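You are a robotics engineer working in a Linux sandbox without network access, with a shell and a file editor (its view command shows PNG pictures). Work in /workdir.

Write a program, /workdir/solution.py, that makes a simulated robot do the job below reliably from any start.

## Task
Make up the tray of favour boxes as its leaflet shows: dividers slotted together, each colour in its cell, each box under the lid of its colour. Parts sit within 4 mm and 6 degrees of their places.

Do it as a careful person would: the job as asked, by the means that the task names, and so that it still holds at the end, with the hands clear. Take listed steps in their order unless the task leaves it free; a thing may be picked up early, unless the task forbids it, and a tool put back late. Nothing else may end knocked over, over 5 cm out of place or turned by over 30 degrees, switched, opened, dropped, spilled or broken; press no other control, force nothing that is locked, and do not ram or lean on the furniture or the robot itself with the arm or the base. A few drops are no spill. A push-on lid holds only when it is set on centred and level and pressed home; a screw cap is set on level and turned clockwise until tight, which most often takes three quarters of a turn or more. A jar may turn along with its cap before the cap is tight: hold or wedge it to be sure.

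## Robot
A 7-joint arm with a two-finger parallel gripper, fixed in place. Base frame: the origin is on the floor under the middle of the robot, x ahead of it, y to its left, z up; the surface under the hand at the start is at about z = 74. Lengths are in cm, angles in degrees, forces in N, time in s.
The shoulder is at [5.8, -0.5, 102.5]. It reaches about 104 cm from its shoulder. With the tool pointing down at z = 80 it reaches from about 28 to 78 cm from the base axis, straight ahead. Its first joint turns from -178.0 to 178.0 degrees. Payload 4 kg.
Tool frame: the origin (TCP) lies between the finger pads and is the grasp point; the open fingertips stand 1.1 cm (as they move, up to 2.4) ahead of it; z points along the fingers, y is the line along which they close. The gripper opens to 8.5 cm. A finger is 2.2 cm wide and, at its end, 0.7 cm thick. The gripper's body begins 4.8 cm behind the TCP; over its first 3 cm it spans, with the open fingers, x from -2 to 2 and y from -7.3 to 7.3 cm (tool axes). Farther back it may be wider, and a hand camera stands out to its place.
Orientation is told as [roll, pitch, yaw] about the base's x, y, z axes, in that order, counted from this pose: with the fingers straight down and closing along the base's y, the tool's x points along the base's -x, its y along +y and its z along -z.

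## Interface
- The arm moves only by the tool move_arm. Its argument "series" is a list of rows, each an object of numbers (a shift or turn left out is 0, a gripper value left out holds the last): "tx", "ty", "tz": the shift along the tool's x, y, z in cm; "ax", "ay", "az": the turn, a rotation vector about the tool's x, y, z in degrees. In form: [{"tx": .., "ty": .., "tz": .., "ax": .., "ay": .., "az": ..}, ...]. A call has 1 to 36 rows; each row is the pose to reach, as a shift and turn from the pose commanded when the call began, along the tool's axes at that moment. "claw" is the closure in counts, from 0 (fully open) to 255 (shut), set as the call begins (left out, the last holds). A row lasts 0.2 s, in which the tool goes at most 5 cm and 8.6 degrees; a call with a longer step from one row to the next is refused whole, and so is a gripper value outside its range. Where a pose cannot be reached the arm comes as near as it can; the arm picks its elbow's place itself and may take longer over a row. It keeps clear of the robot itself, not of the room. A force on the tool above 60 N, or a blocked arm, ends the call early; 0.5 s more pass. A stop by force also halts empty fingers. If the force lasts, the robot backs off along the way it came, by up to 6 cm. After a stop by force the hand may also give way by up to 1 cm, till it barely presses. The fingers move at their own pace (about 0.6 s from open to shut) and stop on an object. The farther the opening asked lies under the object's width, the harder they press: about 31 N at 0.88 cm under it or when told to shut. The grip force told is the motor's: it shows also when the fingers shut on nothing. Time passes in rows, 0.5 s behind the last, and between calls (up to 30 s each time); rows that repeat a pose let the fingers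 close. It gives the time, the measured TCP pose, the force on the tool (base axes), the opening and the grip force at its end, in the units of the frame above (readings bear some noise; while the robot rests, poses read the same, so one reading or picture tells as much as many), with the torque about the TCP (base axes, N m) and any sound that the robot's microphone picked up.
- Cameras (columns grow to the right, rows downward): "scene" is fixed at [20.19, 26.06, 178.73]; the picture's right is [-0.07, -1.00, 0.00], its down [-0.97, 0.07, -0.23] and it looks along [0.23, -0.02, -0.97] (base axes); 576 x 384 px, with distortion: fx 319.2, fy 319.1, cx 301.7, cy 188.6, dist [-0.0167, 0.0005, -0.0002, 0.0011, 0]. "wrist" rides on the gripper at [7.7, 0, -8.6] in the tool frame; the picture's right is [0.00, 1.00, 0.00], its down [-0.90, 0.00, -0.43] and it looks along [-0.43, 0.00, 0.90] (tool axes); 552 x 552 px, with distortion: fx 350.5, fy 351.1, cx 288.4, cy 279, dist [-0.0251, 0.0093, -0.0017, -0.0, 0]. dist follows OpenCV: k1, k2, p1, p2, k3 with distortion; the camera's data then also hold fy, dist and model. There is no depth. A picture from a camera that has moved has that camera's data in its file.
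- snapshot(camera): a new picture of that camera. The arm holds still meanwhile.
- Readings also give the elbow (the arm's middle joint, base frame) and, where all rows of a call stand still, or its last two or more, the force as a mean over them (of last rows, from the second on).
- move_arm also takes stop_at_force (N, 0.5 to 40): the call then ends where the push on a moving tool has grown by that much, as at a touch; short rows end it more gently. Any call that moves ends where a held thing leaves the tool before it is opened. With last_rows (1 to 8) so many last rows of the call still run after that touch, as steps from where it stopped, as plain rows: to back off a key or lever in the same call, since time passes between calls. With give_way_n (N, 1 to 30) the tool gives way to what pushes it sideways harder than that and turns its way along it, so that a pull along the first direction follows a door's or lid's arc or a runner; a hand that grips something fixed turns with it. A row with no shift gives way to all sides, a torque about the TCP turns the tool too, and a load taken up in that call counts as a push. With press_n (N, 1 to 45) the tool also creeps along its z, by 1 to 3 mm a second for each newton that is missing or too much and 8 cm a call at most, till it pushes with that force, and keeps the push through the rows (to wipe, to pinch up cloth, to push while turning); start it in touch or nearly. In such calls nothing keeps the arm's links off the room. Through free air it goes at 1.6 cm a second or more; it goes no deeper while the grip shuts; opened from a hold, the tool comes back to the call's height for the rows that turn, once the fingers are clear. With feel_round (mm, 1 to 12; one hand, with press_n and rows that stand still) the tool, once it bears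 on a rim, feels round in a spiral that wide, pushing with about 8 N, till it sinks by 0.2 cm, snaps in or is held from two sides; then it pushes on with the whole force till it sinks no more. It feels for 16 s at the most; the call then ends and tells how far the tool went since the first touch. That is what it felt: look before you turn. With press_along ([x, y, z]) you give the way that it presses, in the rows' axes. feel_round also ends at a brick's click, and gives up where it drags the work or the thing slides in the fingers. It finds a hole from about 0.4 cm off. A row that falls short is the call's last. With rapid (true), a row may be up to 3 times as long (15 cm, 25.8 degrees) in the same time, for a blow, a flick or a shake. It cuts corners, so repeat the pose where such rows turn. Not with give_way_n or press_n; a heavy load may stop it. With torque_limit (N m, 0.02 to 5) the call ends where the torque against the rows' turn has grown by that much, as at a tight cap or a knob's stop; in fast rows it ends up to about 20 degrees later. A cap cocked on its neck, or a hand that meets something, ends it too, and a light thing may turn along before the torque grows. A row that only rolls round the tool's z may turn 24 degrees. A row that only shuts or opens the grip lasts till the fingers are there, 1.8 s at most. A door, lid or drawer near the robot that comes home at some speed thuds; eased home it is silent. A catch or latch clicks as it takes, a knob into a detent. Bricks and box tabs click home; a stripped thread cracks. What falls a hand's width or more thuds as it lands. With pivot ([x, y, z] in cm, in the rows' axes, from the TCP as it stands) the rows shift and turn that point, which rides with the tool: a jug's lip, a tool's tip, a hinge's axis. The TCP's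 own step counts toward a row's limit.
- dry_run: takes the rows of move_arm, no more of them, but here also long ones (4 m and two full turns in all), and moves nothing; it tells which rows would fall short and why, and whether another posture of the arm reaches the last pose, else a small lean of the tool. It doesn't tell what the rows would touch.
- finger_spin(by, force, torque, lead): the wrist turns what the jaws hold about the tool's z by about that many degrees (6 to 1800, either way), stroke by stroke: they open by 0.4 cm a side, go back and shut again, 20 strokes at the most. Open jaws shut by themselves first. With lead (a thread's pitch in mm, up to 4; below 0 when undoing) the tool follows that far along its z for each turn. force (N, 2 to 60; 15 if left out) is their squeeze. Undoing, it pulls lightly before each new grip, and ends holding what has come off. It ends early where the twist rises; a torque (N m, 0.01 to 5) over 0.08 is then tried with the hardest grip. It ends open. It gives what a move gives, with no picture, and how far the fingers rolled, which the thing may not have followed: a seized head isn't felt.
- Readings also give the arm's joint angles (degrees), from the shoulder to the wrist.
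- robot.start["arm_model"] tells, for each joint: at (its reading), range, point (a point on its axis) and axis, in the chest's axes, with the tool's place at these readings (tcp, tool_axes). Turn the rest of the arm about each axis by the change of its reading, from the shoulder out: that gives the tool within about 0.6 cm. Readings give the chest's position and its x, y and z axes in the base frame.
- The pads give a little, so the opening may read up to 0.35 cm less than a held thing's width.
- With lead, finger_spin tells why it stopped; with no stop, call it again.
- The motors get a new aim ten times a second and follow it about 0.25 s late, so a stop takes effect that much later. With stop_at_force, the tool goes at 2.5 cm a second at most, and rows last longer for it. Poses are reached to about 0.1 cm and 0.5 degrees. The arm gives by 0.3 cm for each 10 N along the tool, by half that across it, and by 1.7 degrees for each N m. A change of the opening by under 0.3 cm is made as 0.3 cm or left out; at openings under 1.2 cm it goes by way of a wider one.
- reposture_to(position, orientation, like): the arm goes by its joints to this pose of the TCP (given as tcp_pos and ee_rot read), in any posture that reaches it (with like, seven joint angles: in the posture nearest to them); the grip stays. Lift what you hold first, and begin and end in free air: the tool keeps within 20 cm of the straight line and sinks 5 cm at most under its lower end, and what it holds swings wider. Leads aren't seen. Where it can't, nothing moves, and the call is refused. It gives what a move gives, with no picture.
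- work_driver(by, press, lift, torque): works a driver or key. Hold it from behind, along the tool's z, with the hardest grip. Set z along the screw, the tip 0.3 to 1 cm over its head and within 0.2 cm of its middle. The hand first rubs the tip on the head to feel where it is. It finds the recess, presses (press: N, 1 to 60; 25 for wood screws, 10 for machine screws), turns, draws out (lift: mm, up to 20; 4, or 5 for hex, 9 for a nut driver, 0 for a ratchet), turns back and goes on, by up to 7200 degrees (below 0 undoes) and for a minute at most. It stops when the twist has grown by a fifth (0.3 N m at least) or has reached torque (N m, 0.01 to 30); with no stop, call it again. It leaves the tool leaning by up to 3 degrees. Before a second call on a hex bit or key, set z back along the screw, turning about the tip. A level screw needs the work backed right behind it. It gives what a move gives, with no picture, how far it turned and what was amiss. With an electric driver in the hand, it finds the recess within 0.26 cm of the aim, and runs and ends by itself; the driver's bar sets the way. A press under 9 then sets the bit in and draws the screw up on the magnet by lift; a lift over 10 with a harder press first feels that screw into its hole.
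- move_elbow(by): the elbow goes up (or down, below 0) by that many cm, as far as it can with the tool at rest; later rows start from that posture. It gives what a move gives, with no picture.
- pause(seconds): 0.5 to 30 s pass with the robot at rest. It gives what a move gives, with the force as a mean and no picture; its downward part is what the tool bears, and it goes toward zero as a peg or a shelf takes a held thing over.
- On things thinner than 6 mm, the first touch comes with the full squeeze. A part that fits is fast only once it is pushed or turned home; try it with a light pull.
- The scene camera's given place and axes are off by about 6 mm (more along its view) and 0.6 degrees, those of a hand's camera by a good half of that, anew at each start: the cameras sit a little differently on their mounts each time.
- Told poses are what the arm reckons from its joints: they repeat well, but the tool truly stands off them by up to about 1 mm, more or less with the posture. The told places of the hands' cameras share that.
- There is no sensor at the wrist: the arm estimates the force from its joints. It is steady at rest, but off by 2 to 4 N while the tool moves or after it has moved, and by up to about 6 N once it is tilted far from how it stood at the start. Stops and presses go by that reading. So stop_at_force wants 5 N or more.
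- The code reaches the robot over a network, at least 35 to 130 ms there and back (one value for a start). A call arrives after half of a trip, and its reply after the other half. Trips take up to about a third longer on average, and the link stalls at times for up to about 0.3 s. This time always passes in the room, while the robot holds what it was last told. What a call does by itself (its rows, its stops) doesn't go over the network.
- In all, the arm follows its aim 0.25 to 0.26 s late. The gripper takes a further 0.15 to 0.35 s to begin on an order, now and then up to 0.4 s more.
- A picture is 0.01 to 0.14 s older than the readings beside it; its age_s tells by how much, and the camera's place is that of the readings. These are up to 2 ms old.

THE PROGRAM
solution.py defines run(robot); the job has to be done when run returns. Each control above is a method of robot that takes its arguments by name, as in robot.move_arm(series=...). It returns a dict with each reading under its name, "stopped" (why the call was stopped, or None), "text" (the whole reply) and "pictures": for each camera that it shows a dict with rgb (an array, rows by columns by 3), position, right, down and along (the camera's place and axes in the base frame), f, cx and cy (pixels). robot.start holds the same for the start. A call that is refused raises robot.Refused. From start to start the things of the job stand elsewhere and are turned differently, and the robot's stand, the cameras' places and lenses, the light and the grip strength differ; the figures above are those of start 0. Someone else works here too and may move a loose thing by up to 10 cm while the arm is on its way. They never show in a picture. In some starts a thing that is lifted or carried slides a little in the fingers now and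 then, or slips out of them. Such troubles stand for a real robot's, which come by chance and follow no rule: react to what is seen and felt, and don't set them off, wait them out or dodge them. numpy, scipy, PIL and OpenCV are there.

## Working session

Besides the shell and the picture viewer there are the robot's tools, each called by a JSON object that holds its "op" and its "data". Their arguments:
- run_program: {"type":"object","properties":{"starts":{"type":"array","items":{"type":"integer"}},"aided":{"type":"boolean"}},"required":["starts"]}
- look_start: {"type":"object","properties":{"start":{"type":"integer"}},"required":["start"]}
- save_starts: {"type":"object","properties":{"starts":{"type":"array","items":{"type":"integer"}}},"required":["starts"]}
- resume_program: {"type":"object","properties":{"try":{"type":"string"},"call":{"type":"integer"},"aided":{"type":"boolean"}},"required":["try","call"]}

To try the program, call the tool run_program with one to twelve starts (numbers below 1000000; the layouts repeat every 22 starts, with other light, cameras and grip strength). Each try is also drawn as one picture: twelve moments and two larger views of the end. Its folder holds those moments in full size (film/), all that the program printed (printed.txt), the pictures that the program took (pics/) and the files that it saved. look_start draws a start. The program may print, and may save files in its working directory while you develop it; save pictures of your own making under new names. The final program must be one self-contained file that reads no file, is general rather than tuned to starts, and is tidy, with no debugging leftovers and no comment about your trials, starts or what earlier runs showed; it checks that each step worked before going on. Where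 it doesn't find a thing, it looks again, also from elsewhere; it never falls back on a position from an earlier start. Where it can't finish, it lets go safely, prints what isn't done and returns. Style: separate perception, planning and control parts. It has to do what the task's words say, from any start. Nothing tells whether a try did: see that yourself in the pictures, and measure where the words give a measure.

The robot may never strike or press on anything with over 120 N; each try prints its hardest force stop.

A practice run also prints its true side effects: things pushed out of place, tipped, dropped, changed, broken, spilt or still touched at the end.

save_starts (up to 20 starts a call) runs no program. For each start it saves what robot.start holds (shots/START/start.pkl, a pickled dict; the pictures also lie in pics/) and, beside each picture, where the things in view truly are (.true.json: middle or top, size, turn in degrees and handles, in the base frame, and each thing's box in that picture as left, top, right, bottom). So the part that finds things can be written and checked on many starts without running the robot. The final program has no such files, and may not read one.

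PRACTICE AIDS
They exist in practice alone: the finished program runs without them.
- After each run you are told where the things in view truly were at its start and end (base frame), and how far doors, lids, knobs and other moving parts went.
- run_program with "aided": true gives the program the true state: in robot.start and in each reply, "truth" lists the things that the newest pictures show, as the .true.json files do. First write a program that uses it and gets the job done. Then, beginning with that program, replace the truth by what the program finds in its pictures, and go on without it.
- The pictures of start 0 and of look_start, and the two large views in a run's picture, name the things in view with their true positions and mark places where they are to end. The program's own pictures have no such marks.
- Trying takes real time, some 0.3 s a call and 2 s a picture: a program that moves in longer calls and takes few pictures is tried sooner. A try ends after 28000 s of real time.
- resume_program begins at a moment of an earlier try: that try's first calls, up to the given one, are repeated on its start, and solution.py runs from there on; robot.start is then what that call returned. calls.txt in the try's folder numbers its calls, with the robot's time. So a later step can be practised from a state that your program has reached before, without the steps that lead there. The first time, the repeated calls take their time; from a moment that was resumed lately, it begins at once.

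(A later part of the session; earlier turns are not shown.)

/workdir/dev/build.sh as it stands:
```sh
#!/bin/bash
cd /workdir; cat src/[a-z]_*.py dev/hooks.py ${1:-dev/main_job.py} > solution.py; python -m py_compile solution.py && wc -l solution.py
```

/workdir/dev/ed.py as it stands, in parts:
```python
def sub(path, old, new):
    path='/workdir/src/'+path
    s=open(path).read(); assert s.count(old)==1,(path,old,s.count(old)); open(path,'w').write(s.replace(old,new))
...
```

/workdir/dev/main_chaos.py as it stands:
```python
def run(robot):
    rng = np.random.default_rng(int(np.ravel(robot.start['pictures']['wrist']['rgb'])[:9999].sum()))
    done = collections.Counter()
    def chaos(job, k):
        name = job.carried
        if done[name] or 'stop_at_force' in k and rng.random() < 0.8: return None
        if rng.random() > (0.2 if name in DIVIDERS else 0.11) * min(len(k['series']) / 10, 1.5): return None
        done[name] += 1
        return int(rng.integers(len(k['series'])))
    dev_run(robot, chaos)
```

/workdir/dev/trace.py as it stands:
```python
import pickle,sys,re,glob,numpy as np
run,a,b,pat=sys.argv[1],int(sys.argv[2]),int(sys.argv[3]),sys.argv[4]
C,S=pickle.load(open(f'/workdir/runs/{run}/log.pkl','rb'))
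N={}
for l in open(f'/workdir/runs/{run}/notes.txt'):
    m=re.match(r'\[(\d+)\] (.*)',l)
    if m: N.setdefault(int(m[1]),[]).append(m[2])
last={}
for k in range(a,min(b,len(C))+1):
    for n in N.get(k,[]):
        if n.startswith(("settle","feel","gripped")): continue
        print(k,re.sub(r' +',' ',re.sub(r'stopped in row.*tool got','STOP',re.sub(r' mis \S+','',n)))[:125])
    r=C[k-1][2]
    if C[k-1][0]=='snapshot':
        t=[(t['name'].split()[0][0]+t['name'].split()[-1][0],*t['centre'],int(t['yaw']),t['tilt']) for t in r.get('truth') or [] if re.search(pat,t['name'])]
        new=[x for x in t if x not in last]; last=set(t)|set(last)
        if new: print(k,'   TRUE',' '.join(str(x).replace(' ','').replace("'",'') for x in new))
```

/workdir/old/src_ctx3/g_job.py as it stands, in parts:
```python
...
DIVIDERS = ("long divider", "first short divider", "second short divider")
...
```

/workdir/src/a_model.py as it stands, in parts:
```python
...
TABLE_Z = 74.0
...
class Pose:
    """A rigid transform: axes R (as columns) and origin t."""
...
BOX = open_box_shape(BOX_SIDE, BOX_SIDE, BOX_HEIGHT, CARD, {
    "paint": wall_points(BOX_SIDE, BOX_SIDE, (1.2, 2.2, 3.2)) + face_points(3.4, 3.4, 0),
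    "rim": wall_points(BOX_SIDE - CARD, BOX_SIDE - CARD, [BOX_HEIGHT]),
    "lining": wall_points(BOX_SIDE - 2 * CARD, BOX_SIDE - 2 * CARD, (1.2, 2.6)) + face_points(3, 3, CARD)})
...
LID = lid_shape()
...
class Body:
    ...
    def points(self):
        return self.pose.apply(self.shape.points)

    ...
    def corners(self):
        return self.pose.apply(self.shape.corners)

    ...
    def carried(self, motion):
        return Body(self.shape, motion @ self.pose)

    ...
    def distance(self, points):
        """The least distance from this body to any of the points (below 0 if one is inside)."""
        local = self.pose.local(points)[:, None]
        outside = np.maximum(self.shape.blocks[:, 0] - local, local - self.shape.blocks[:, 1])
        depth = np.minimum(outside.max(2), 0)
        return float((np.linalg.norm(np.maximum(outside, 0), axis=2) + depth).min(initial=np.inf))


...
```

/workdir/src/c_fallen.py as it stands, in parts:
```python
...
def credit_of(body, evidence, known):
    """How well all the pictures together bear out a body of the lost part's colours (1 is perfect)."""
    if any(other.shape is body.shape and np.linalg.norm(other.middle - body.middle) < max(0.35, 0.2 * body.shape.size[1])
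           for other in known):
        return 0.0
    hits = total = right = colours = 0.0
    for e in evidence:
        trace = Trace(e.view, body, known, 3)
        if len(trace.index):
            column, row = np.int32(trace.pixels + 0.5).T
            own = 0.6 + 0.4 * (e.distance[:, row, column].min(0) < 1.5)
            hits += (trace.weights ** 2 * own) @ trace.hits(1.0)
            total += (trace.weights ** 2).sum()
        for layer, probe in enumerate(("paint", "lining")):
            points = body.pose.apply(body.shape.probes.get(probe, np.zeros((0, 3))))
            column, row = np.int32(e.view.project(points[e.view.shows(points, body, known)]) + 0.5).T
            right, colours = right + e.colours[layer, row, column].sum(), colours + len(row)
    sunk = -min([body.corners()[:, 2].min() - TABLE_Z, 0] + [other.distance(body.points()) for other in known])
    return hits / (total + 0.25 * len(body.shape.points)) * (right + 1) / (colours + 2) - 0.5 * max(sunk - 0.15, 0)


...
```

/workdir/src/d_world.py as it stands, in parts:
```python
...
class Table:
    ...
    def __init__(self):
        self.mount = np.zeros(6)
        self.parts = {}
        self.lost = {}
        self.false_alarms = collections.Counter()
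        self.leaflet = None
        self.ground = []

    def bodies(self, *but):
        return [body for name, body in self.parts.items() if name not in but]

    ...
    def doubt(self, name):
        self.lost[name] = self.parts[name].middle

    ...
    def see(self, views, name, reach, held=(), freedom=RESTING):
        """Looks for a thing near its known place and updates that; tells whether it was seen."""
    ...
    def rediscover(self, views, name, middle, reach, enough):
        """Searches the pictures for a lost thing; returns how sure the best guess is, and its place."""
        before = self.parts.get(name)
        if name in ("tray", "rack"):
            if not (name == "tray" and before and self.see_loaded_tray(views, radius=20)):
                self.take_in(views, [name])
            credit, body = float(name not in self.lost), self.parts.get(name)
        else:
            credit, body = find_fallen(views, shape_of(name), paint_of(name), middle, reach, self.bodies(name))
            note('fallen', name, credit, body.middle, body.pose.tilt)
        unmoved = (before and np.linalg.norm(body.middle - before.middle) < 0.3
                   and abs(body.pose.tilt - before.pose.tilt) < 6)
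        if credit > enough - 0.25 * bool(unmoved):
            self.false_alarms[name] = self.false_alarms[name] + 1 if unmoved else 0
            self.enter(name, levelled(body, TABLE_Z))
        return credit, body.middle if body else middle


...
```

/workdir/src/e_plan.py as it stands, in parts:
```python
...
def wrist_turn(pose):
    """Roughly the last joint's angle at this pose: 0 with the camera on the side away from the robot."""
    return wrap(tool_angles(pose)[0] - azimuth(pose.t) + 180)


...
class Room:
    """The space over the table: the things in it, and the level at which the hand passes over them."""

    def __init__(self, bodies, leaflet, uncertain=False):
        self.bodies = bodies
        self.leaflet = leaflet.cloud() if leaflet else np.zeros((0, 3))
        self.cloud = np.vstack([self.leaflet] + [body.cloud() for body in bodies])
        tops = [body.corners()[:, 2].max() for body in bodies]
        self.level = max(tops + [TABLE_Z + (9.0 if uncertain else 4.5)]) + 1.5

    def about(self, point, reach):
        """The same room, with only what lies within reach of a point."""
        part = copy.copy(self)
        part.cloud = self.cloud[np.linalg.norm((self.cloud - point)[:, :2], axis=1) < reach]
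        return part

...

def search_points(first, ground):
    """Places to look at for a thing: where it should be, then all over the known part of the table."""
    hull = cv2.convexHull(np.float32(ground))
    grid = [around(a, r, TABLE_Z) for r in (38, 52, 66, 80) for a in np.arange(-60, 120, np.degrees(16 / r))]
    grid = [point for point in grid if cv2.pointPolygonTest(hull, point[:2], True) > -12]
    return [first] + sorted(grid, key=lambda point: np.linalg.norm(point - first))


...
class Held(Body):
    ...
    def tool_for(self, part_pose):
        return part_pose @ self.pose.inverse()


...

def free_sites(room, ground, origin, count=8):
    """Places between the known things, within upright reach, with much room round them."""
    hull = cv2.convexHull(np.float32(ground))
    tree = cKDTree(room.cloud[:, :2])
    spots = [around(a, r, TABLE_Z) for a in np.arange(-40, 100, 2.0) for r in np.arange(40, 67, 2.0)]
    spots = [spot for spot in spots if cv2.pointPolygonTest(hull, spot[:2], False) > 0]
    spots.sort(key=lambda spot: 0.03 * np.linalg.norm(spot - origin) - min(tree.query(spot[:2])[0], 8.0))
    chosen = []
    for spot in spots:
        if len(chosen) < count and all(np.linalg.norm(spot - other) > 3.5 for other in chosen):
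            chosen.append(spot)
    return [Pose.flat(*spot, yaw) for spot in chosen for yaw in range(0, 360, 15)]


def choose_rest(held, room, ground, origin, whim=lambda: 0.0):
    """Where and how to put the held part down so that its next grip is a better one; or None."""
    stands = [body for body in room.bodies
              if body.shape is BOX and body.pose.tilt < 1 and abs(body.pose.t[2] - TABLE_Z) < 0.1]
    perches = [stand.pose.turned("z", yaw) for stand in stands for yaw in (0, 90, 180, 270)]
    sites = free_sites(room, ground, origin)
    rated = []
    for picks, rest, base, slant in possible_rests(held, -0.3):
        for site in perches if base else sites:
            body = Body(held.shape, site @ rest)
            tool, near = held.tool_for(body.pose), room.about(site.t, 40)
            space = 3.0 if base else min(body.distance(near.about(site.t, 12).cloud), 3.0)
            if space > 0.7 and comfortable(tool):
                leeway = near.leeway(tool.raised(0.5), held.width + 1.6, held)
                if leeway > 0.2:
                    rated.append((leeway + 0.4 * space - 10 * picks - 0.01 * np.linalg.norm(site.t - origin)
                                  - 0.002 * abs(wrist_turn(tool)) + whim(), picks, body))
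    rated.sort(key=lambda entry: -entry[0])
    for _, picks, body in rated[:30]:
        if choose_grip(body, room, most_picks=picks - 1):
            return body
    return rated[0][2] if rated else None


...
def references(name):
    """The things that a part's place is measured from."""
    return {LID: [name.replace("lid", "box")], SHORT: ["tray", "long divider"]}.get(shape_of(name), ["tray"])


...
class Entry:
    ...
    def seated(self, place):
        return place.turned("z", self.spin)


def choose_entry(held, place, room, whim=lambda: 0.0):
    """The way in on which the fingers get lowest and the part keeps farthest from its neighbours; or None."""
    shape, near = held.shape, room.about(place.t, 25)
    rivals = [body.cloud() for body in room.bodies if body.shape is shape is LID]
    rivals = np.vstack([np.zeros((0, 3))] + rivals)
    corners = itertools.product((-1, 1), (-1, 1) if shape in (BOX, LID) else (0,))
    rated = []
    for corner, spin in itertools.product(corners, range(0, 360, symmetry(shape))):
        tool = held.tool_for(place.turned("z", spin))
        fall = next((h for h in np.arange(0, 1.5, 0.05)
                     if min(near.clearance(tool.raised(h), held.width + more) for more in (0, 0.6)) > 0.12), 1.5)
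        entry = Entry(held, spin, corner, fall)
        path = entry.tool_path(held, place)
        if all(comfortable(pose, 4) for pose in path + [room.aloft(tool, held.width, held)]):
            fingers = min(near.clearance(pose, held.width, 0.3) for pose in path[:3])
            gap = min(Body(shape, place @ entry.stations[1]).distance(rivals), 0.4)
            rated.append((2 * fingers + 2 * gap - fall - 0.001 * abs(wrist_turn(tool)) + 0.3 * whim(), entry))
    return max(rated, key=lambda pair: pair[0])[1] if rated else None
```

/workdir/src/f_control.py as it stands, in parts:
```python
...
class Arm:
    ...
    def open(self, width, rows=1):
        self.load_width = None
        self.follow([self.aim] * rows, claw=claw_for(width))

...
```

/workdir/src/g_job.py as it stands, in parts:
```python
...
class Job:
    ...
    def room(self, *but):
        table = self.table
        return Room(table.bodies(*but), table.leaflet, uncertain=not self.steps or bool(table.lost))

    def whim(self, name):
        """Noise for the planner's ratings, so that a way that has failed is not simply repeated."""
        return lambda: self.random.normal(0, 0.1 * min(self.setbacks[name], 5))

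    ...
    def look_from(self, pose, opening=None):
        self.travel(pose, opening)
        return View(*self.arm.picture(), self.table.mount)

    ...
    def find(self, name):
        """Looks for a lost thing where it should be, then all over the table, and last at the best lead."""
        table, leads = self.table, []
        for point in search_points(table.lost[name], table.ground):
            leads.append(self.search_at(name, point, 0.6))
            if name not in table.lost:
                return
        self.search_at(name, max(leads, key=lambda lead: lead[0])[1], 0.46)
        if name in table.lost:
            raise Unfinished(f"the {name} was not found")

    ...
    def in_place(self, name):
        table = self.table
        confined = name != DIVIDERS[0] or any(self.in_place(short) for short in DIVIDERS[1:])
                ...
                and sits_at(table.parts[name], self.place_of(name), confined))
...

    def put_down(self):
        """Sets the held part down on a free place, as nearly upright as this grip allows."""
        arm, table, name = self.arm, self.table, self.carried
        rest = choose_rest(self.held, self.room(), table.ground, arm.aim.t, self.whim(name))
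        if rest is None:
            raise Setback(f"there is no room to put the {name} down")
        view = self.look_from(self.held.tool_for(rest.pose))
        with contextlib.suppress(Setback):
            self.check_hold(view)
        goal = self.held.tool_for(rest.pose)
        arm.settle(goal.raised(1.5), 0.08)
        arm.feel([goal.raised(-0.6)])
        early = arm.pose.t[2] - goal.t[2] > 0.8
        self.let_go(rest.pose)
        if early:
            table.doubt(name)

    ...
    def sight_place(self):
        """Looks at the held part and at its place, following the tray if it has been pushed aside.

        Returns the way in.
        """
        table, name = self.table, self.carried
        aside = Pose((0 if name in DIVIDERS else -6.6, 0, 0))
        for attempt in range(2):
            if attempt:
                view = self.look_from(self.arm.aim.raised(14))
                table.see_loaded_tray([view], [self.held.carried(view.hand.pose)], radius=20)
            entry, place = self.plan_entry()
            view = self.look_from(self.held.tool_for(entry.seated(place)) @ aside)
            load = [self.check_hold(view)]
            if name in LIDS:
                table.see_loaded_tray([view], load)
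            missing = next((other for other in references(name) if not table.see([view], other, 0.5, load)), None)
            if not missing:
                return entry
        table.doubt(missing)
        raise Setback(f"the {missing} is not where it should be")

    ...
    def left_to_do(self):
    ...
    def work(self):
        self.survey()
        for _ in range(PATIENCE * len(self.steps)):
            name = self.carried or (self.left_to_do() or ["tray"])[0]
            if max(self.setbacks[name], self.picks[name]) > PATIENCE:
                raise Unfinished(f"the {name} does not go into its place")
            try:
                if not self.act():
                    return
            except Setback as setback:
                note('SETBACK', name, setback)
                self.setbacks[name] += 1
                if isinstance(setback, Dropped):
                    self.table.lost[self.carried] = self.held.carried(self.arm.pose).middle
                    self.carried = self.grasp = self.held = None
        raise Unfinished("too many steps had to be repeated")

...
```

```bash
cd /workdir && for a in "017_start33 79 92" "017_start42 100 112" "018_start50 86 98" "018_start58 78 90" "020_start87 112 124"; do set -- $a; echo "== $1"; python dev/trace.py $1 $2 $3 'divider' | grep -E "placed|SETBACK|TRUE|divider sup" | cut -c1-130; done
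```

```text
== 017_start33
81 placed second short divider [-1. 0. 0.] 0.0 [0.07 0.01 0.51] [2.0, -0.2, 0.6]
87 second short divider sup 0.99 view 0.85 brown at [41.69 31. 74.25] yaw 28.3 d [ 0.01 -0. 0. ] r [-0. 0. 0.23]
87    TRUE (ld,40.4,33.4,75.4,-62,0) (sd,39.1,35.8,75.4,-152,0) (sd,41.6,30.9,75.4,-152,0)
== 017_start42
101    TRUE (ld,38.8,28.1,75.4,128,0) (sd,37.1,30.2,75.4,38,0) (sd,40.6,26.0,78.3,38,4)
103 placed second short divider [-1. 0. 0.] 0.0 [0.02 0. 0.88] [1.3, -0.2, 1.3]
109 second short divider sup 1.00 view 0.78 brown at [40.68 26.13 74.25] yaw -141.7 d [ 0.1 0.13 -0. ] r [-0. -0. -0.16]
109    TRUE (ld,38.9,28.1,75.4,129,0) (sd,37.2,30.2,75.4,39,0) (sd,40.6,25.9,75.4,38,5)
== 018_start50
87    TRUE (ld,50.5,30.9,75.4,-45,0) (sd,48.8,32.8,78.4,46,5) (sd,62.8,40.1,76.1,-51,0)
89 placed first short divider [-1. 0. 0.] 0.0 [-0.08 0.02 0.96] [2.3, 2.9, 1.7]
95 first short divider sup 0.97 view 0.87 brown at [48.5 32.66 74.25] yaw -133.9 d [-0.09 -0.04 -0. ] r [-0. -0. 0.74]
95    TRUE (sd,48.6,32.7,75.4,46,5)
97 second short divider sup 0.99 view 1.00 brown at [62.83 39.96 75. ] yaw 128.5 d [-0.01 -0.15 0. ] r [ 0. 0. -0.27]
== 018_start58
79    TRUE (ld,48.5,20.3,75.4,44,0) (sd,50.5,22.2,75.4,-45,0) (sd,46.6,18.5,78.3,-45,5) (dr,57.5,34.8,74.7,-46,0)
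81 placed second short divider [-1. 0. 0.] 0.0 [-0.03 -0.04 0.89] [1.0, -0.6, 1.3]
87 second short divider sup 0.99 view 0.81 brown at [46.53 18.58 74.25] yaw 134.4 d [ 0.06 0.02 -0. ] r [-0. 0. 0.39]
87    TRUE (ld,48.4,20.4,75.4,44,0) (sd,50.3,22.3,75.4,-46,0) (sd,46.5,18.6,75.4,-45,0)
== 020_start87
115 placed first short divider [1. 0. 0.] 0.0 [ 0.07 -0.01 0.89] [-0.1, -1.1, 0.0]
121 first short divider sup 1.00 view 0.80 brown at [38.26 30.86 74.25] yaw 175.6 d [ 0.04 -0.05 -0. ] r [-0. 0. 0.57]
121    TRUE (ld,37.9,28.2,75.4,-95,0) (sd,38.2,30.8,75.4,176,0) (sd,57.0,43.7,76.0,-41,29)
123 second short divider sup 0.91 view 1.00 brown at [57.5 43.97 74.98] yaw 138.8 d [ 0.01 -0.08 -0. ] r [-0. -0. -0.07]
```

```bash
cd /workdir && python dev/trace.py 020_start66 296 400 'white|green' | grep -E "placed|SETBACK|TRUE|white box|=====" | cut -c1-140 | head -40
```

```text
298    TRUE (gb,46.7,10.0,76.8,2,9) (gl,80.3,7.0,74.8,-65,0) (wb,41.3,9.9,79.3,-178,9) (wl,59.9,2.3,74.8,-36,0)
301 placed white box [-1. -1. 0.] 0.0 [-0.04 -0.06 0.75] [2.6, 0.1, 1.5]
305 white box sup 0.95 view 1.00 green at [41.21 9.97 74.58] yaw 1.3 d [-0.11 0.21 0.33] r [ 3.64 0.89 -0.18]
305 SETBACK white box the white box does not sit in its place
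305    TRUE (gb,46.7,10.0,76.9,1,15) (wb,41.3,9.8,77.1,-179,4)
315 fallen white box 0.75 [41.48 9.8 77.05] 4.44
315 ===== white box (0, array([-178.97, 0.6 , -4.4 ]), np.float64(6.1))
318 white box sup 1.00 view 1.00 green at [41.41 9.9 75.05] yaw -179.0 d [-0.04 -0.05 -0. ] r [-0. -0. -0.02]
325    TRUE (gb,46.8,10.2,76.8,1,9) (wb,34.5,9.7,82.0,-179,0)
328    TRUE (wb,41.2,10.0,79.3,-178,8)
331 placed white box [1. 1. 0.] 0.0 [-0.05 -0.07 0.76] [-0.1, -0.2, 2.9]
335 white box sup 0.77 view 1.00 green at [41.17 9.53 74.37] yaw -178.8 d [ 0. -0.03 0.12] r [ 0.25 -0.26 -0.54]
335 ===== blue box (0, array([-96.59, 0. , -0. ]), np.float64(6.1))
335    TRUE (gb,46.7,9.8,76.9,2,16) (wb,41.4,9.7,77.0,-179,8)
349 placed blue box [-1. -1. 0.] 1.05 [-0.01 0.04 1.25] [0.0, 0.3, 5.0]
353 ===== red lid (0, array([-131.73, -0.01, 0.01]), np.float64(6.5))
353    TRUE (gb,46.8,10.0,76.8,1,10) (wb,41.5,9.8,77.2,-178,9)
368 placed red lid [-1. -1. 0.] 0.65 [ 0.05 -0.06 0.61] [0.8, 0.1, 0.5]
372 ===== yellow lid (0, array([-154.06, -0. , 0.01]), np.float64(6.5))
372    TRUE (gb,46.8,9.9,76.9,1,15) (wb,41.6,9.9,77.0,-178,8)
385 placed yellow lid [-1. 1. 0.] 0.6 [ 0.01 -0.06 0.59] [1.0, -0.2, 1.8]
389 ===== green lid (1, array([-154.96, -10. , 0. ]), np.float64(6.5))
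389    TRUE (gb,46.4,9.9,76.9,1,16) (wb,41.2,9.8,77.0,-178,8)
398    TRUE (gl,71.7,4.7,80.8,-90,0)
```

```bash
cd /workdir && python - <<'E'
import glob,re,numpy as np
R=[]
for f in glob.glob('runs/01[3-8]*/notes.txt')+glob.glob('runs/020*/notes.txt'):
    T={}
    for l in open(f):
        l=re.sub(r' +',' ',l).replace('[ ','[')
        m=re.match(r'\[(\d+)\] (tray|long divider) sup (\S+) view (\S+).* at \[(.*?)\] yaw (\S+)',l)
        if m:
            p=np.array(m[5].split(),float)
            if m[2]=='tray': T[m[1]]=(p,float(m[6]))
            elif m[1] in T and abs(p[2]-74.25)<.05 and float(m[3])>.7:
                R.append((np.linalg.norm((p-T[m[1]][0])[:2]),abs((float(m[6])-T[m[1]][1]+90)%180-90),f[5:-10],m[1]))
R.sort(reverse=True); print(len(R)); [print(round(r[0],2),round(r[1],1),r[2:]) for r in R[:12]]; print(max(r[1] for r in R))
E
```

```text
76
0.61 0.0 ('020_start66', '140')
0.58 0.1 ('020_start66', '118')
0.12 0.3 ('017_start27', '57')
0.12 0.1 ('020_start69', '55')
0.1 0.2 ('017_start42', '76')
0.09 0.4 ('017_start30', '231')
0.09 0.1 ('018_start62', '58')
0.09 0.0 ('018_start61', '58')
0.09 0.1 ('013_start14', '88')
0.08 0.1 ('013_start14', '63')
0.08 0.3 ('018_start59', '58')
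0.08 0.1 ('015_start0', '233')
0.5
```

```bash
cd /workdir && grep -E "fallen blue box|CHAOS blue|SETBACK blue" runs/020_start69/notes.txt | sed -E 's/ +/ /g' | head -40; echo; grep -hE "fallen white (box|lid)" runs/020_start75/notes.txt | sed -E 's/ +/ /g' | awk '$5>0.42' | head -30
```

```text
[238] CHAOS blue box 1 2
[241] SETBACK blue box the jaws are empty
[251] fallen blue box 0.58 [40.01 28.86 77.34] 20.17
[261] fallen blue box 0.58 [40.01 29. 77.35] 23.21
[271] fallen blue box 0.58 [40.12 28.87 77.36] 23.45
[281] fallen blue box 0.56 [40.04 29.06 77.44] 21.75
[291] fallen blue box 0.59 [39.99 28.92 77.39] 21.15
[301] fallen blue box 0.47 [40. 28.99 77.45] 22.29
[311] fallen blue box 0.58 [40.09 28.99 77.6 ] 22.6
[321] fallen blue box 0.59 [40.01 28.98 77.31] 22.98
[331] fallen blue box 0.52 [40.2 28.89 77.35] 25.33
[341] fallen blue box 0.56 [40.1 29.11 77.52] 23.56
[351] fallen blue box 0.43 [42.01 60.2 81.82] 56.45
[361] fallen blue box 0.28 [47.77 63.81 77.84] 33.82
[371] fallen blue box 0.28 [48.65 23.09 77.67] 117.57
[381] fallen blue box 0.33 [68.07 41.46 77.6 ] 38.78
[391] fallen blue box 0.28 [51.11 59. 76.74] 24.41
[401] fallen blue box 0.23 [48.25 22.78 78.45] 35.29
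[411] fallen blue box 0.35 [67.61 40.21 79.05] 54.21
[420] fallen blue box 0.34 [51.41 65.38 81.36] 47.4
[430] fallen blue box 0.31 [-4.55 18.72 79.29] 66.98
[440] fallen blue box 0.21 [-0.1 56.37 77.31] 36.08
[450] fallen blue box 0.3 [85.86 -6.54 79.93] 86.67
[461] fallen blue box 0.26 [67.84 41.84 77.96] 42.22
[471] fallen blue box 0.21 [ 48.19 -12.76 79.03] 46.84
[482] fallen blue box 0.33 [67.89 41.58 77.67] 56.29
[491] fallen blue box 0.2 [ 4.39 64.98 78.04] 36.3
[501] fallen blue box 0.18 [ 4.83 64.5 78.38] 46.01
[511] fallen blue box 0.59 [39.99 28.9 77.42] 20.65

[182] fallen white box 0.43 [45.4 -0.83 78.51] 84.07
[192] fallen white box 0.44 [42.97 -1.3 77.08] 88.53
[251] fallen white box 0.47 [65.46 41.16 80.22] 136.89
[261] fallen white box 0.46 [66.9 47.29 77.06] 75.53
[290] fallen white box 0.51 [75.34 35.6 77.86] 119.59
[300] fallen white box 0.43 [76.07 36.54 77.94] 114.48
[311] fallen white box 0.46 [ 97.59 -19.18 79.3 ] 90.36
[322] fallen white box 0.54 [107.14 -22.16 78.38] 88.98
[332] fallen white box 0.57 [59.75 48.67 79.97] 57.07
[342] fallen white box 0.47 [66.51 47.12 78.41] 112.27
[370] fallen white box 0.54 [55.8 57.71 79.13] 73.9
[380] fallen white box 0.46 [57.47 58.6 77.75] 97.02
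[391] fallen white box 0.51 [77.58 35.34 76.99] 102.17
[422] fallen white box 0.54 [57.83 61.73 80.39] 91.61
[433] fallen white box 0.44 [57.7 58.96 77.05] 95.28
[447] fallen white box 0.51 [107.32 -22.14 78.17] 90.18
```

```bash
cd /workdir && cp -r src old/src_ctx6 && cat dev/ed.py && python - <<'E'
import sys; sys.path.insert(0,'dev')
from ed import *
# the known part of the table goes with the room
sub('e_plan.py','''    def __init__(self, bodies, leaflet, uncertain=False):
        self.bodies = bodies
''','''    def __init__(self, bodies, leaflet, ground, uncertain):
        self.bodies = bodies
        self.ground = ground
''')
sub('e_plan.py','''    def about(self, point, reach):
''','''    def inset(self, point):
        """How far a point lies inside the part of the table on which things have been seen to stand."""
        return cv2.pointPolygonTest(cv2.convexHull(np.float32(self.ground)), point[:2], True)

    def about(self, point, reach):
''')
sub('e_plan.py','''def search_points(first, ground):
    """Places to look at for a thing: where it should be, then all over the known part of the table."""
    hull = cv2.convexHull(np.float32(ground))
''','''def search_points(first, room):
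    """Places to look at for a thing: where it should be, then all over the known part of the table."""
''')
sub('e_plan.py','''if cv2.pointPolygonTest(hull, point[:2], True) > -12]''','''if room.inset(point) > -12]''')
sub('e_plan.py','''def free_sites(room, ground, origin, count=8):
    """Places between the known things, within upright reach, with much room round them."""
    hull = cv2.convexHull(np.float32(ground))
''','''def free_sites(room, origin, count=8):
    """Places between the known things, within upright reach, with much room round them."""
''')
sub('e_plan.py','''if cv2.pointPolygonTest(hull, spot[:2], False) > 0]''','''if room.inset(spot) > 0]''')
sub('e_plan.py','def choose_rest(held, room, ground, origin, whim=lambda: 0.0):','def choose_rest(held, room, origin, whim):')
sub('e_plan.py','free_sites(room, ground, origin)','free_sites(room, origin)')
sub('e_plan.py','''def choose_entry(held, place, room, whim=lambda: 0.0):
    """The way in on which the fingers get lowest and the part keeps farthest from its neighbours; or None."""
''','''def outlook(tool, shape):
    """Where the hand stops on its way to this pose, so that the camera sees past a box or lid."""
    return tool @ Pose((-6.6 * (shape in (BOX, LID)), 0, 0))


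def choose_entry(held, place, room, whim):
    """The way in on which the fingers get lowest and the part keeps clear of its neighbours; or None.

    Other things being equal, the part is kept away from the table's edge.
    """
''')
sub('e_plan.py','''            rated.append((2 * fingers + 2 * gap - fall - 0.001 * abs(wrist_turn(tool)) + 0.3 * whim(), entry))
''','''            overhang = max(-room.inset(outlook(tool, shape).t), 0)
            rated.append((2 * fingers + 2 * gap - fall - 0.04 * overhang - 0.001 * abs(wrist_turn(tool))
                          + 0.3 * whim(), entry))
''')
sub('g_job.py','return Room(table.bodies(*but), table.leaflet, uncertain','return Room(table.bodies(*but), table.leaflet, table.ground, uncertain')
sub('g_job.py','search_points(table.lost[name], table.ground)','search_points(table.lost[name], self.room())')
sub('g_job.py','choose_rest(self.held, self.room(), table.ground, arm.aim.t,','choose_rest(self.held, self.room(), arm.aim.t,')
sub('g_job.py','''        aside = Pose((0 if name in DIVIDERS else -6.6, 0, 0))
''','')
sub('g_job.py','self.look_from(self.held.tool_for(entry.seated(place)) @ aside)','self.look_from(outlook(self.held.tool_for(entry.seated(place)), self.held.shape))')
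sub('g_job.py','''            missing = next((other for other in references(name) if not table.see([view], other, 0.5, load)), None)
''','''            missing = next((other for other in references(name) if not table.see([view], other, 0.5, load)
                            or other in self.steps and not self.in_place(other)), None)
''')
sub('g_job.py','''                    self.table.lost[self.carried] = self.held.carried(self.arm.pose).middle
                    self.carried = self.grasp = self.held = None
''','''                    self.record_drop()
''')
sub('g_job.py','''    def put_down(self):
''','''    def record_drop(self):
        """Notes where to look for a dropped part, and doubts a lone long divider that it may have knocked over."""
        table, middle = self.table, self.held.carried(self.arm.pose).middle
        if self.left_to_do()[:2] == list(DIVIDERS[1:]) and table.parts[DIVIDERS[0]].distance(middle[None]) < 10:
            table.doubt(DIVIDERS[0])
        table.lost[self.carried] = middle
        self.carried = self.grasp = self.held = None

    def put_down(self):
''')
sub('d_world.py','''        if credit > enough - 0.25 * bool(unmoved):
''','''        borne_out = body and np.linalg.norm(body.middle - middle) < 0.4
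        if credit > enough - (0.25 if unmoved else 0.08 if borne_out else 0.0):
''')
sub('c_fallen.py','''    sunk = -min([body.corners()[:, 2].min() - TABLE_Z, 0] + [other.distance(body.points()) for other in known])
    return hits / (total + 0.25 * len(body.shape.points)) * (right + 1) / (colours + 2) - 0.5 * max(sunk - 0.15, 0)
''','''    gap = min([body.corners()[:, 2].min() - TABLE_Z] + [other.distance(body.points()) for other in known])
    sunk, afloat = max(-gap - 0.15, 0), np.clip(gap - 0.4, 0, 0.4)
    return hits / (total + 0.25 * len(body.shape.points)) * (right + 1) / (colours + 2) - 0.5 * sunk - 0.3 * afloat
''')
E
grep -n "def rediscover" -A 22 src/d_world.py; cat dev/t14.py | head -40
```

```text
def sub(path, old, new):
    path='/workdir/src/'+path
    s=open(path).read(); assert s.count(old)==1,(path,old,s.count(old)); open(path,'w').write(s.replace(old,new))
def between(path, a, b, new):
    path='/workdir/src/'+path
    s=open(path).read(); i=s.index(a); j=s.index(b,i) if b else len(s); open(path,'w').write(s[:i]+new+s[j:])
249:    def rediscover(self, views, name, middle, reach, enough):
250-        """Searches the pictures for a lost thing; returns how sure the best guess is, and its place."""
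251-        before = self.parts.get(name)
252-        if name in ("tray", "rack"):
253-            if not (name == "tray" and before and self.see_loaded_tray(views, radius=20)):
254-                self.take_in(views, [name])
255-            credit, body = float(name not in self.lost), self.parts.get(name)
256-        else:
257-            credit, body = find_fallen(views, shape_of(name), paint_of(name), middle, reach, self.bodies(name))
258-            note('fallen', name, credit, body.middle, body.pose.tilt)
259-        unmoved = (before and np.linalg.norm(body.middle - before.middle) < 0.3
260-                   and abs(body.pose.tilt - before.pose.tilt) < 6)
261-        borne_out = body and np.linalg.norm(body.middle - middle) < 0.4
262-        if credit > enough - (0.25 if unmoved else 0.08 if borne_out else 0.0):
263-            self.false_alarms[name] = self.false_alarms[name] + 1 if unmoved else 0
264-            self.enter(name, levelled(body, TABLE_Z))
265-        return credit, body.middle if body else middle
266-
267-
268-def see_in_hand(view, body):
269-    """A sighting of a held body: it may have slid along the pads, or turned between them."""
270-    frame = Pose(view.hand.pose.apply([0, 0, 1.7]), view.hand.pose.R)
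271-    thin = body.shape in (LONG, SHORT)
exec(open('/workdir/dev/cases.py').read().split("if __name__")[0])
import time
LAST=[]
def note(*a): LAST[:]=a
ims=[]
for c in all_cases():
    if len(sys.argv)>1 and c['id'] not in sys.argv[1:]: continue
    t0=time.time(); views=case_views(c); known=case_known(c)
    credit,b=find_fallen(views,shape_of(c['name']),paint_of(c['name']),c['point'],13,known)
    t=min(c['all'],key=lambda t:np.linalg.norm(t['centre']-b.middle)) if c['all'] else None
    err=np.linalg.norm(t['centre']-b.middle) if t else -1
    bad=not t or err>.2 or abs(t['tilt']-b.pose.tilt)>4
    rest=sorted([float(x) for x in LAST[1:]])[::-1]
    print(c['id'],c['name'][:9],f"{credit:.2f}/{next((x for x in rest if x<credit-.03),0):.2f} e{err:.2f} t{b.pose.tilt:.0f}/{t and t['tilt']} {time.time()-t0:.0f}s",'BAD' if bad else '',end=' | ',flush=True)
    if bad or len(sys.argv)>1: ims.append(cv2.resize(draw(views[1],[b],1,known)[:400,76:476],(330,330),interpolation=cv2.INTER_AREA))
if ims: sheet(ims,5)
```

```bash
cd /workdir && dev/build.sh dev/main_chaos.py && timeout 560 python dev/t14.py 2>&1 | tail -5
```

```text
2319 solution.py
12.0 red lid 0.79/0.67 e0.09 t0/0 9s  | 12.1 white lid 0.68/0.60 e0.04 t0/0 10s  | 12.2 green lid 0.82/0.60 e0.10 t180/180 9s  | 12.3 pink lid 0.78/0.61 e0.08 t1/0 9s  | 12.4 yellow li 0.80/0.57 e-1.00 t179/None 8s BAD | 13.0 red lid 0.71/0.57 e0.03 t0/0 7s  | 13.1 white lid 0.81/0.64 e0.06 t0/0 7s  | 13.2 green lid 0.81/0.63 e0.08 t179/180 7s  | 13.3 pink lid 0.76/0.56 e0.08 t21/22 7s  | 13.4 yellow li 0.70/0.64 e0.06 t78/78 8s  | 13.5 blue lid 0.79/0.68 e0.08 t1/0 7s  | 14.0 red lid 0.78/0.57 e0.11 t0/0 8s  | 14.1 white lid 0.74/0.57 e0.08 t1/0 9s  | 14.2 green lid 0.82/0.63 e0.06 t0/0 9s  | 14.3 pink lid 0.82/0.67 e0.09 t0/0 9s  |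 14.4 yellow li 0.80/0.68 e0.09 t18/18 9s  | 14.5 blue lid 0.75/0.57 e0.04 t29/29 8s  | 15.0 long divi 0.75/-82.00 e0.16 t78/75 7s  | 15.1 first sho 0.80/-38.00 e0.17 t16/17 7s  | 15.2 second sh 0.82/-18.00 e0.16 t15/15 9s  | 15.3 red box 0.79/0.70 e0.20 t90/90 9s BAD | 15.4 white box 0.78/0.62 e0.16 t1/0 8s  | 15.5 red lid 0.78/0.65 e0.26 t1/0 7s BAD | 15.6 white lid 0.75/0.64 e0.12 t1/0 9s  | 15.7 pink lid 0.71/0.55 e0.20 t0/0 9s BAD | 17.0 long divi 0.70/-93.00 e0.04 t91/90 9s  | 17.1 red box 0.74/0.53 e0.11 t1/0 9s  | 17.2 red lid 0.78/0.57 e0.03 t18/18 6s  | 17.3 white lid 0.81/0.70 e0.02 t150/150 6s  | 17.4 pink lid 0.75/0.64 e-1.00 t0/None 6s BAD | 18.0 second sh 0.70/-53.00 e0.13 t108/107 7s  | 18.1 yellow bo 0.77/0.46 e0.04 t0/0 7s  | 18.2 white box 0.68/0.43 e0.04 t90/90 7s  | 18.3 blue box 0.79/0.57 e0.06 t68/67 7s  | 18.4 pink box 0.76/0.65 e0.04 t0/0 8s  | 18.5 white lid 0.80/0.63 e0.08 t0/0 7s  | 
```

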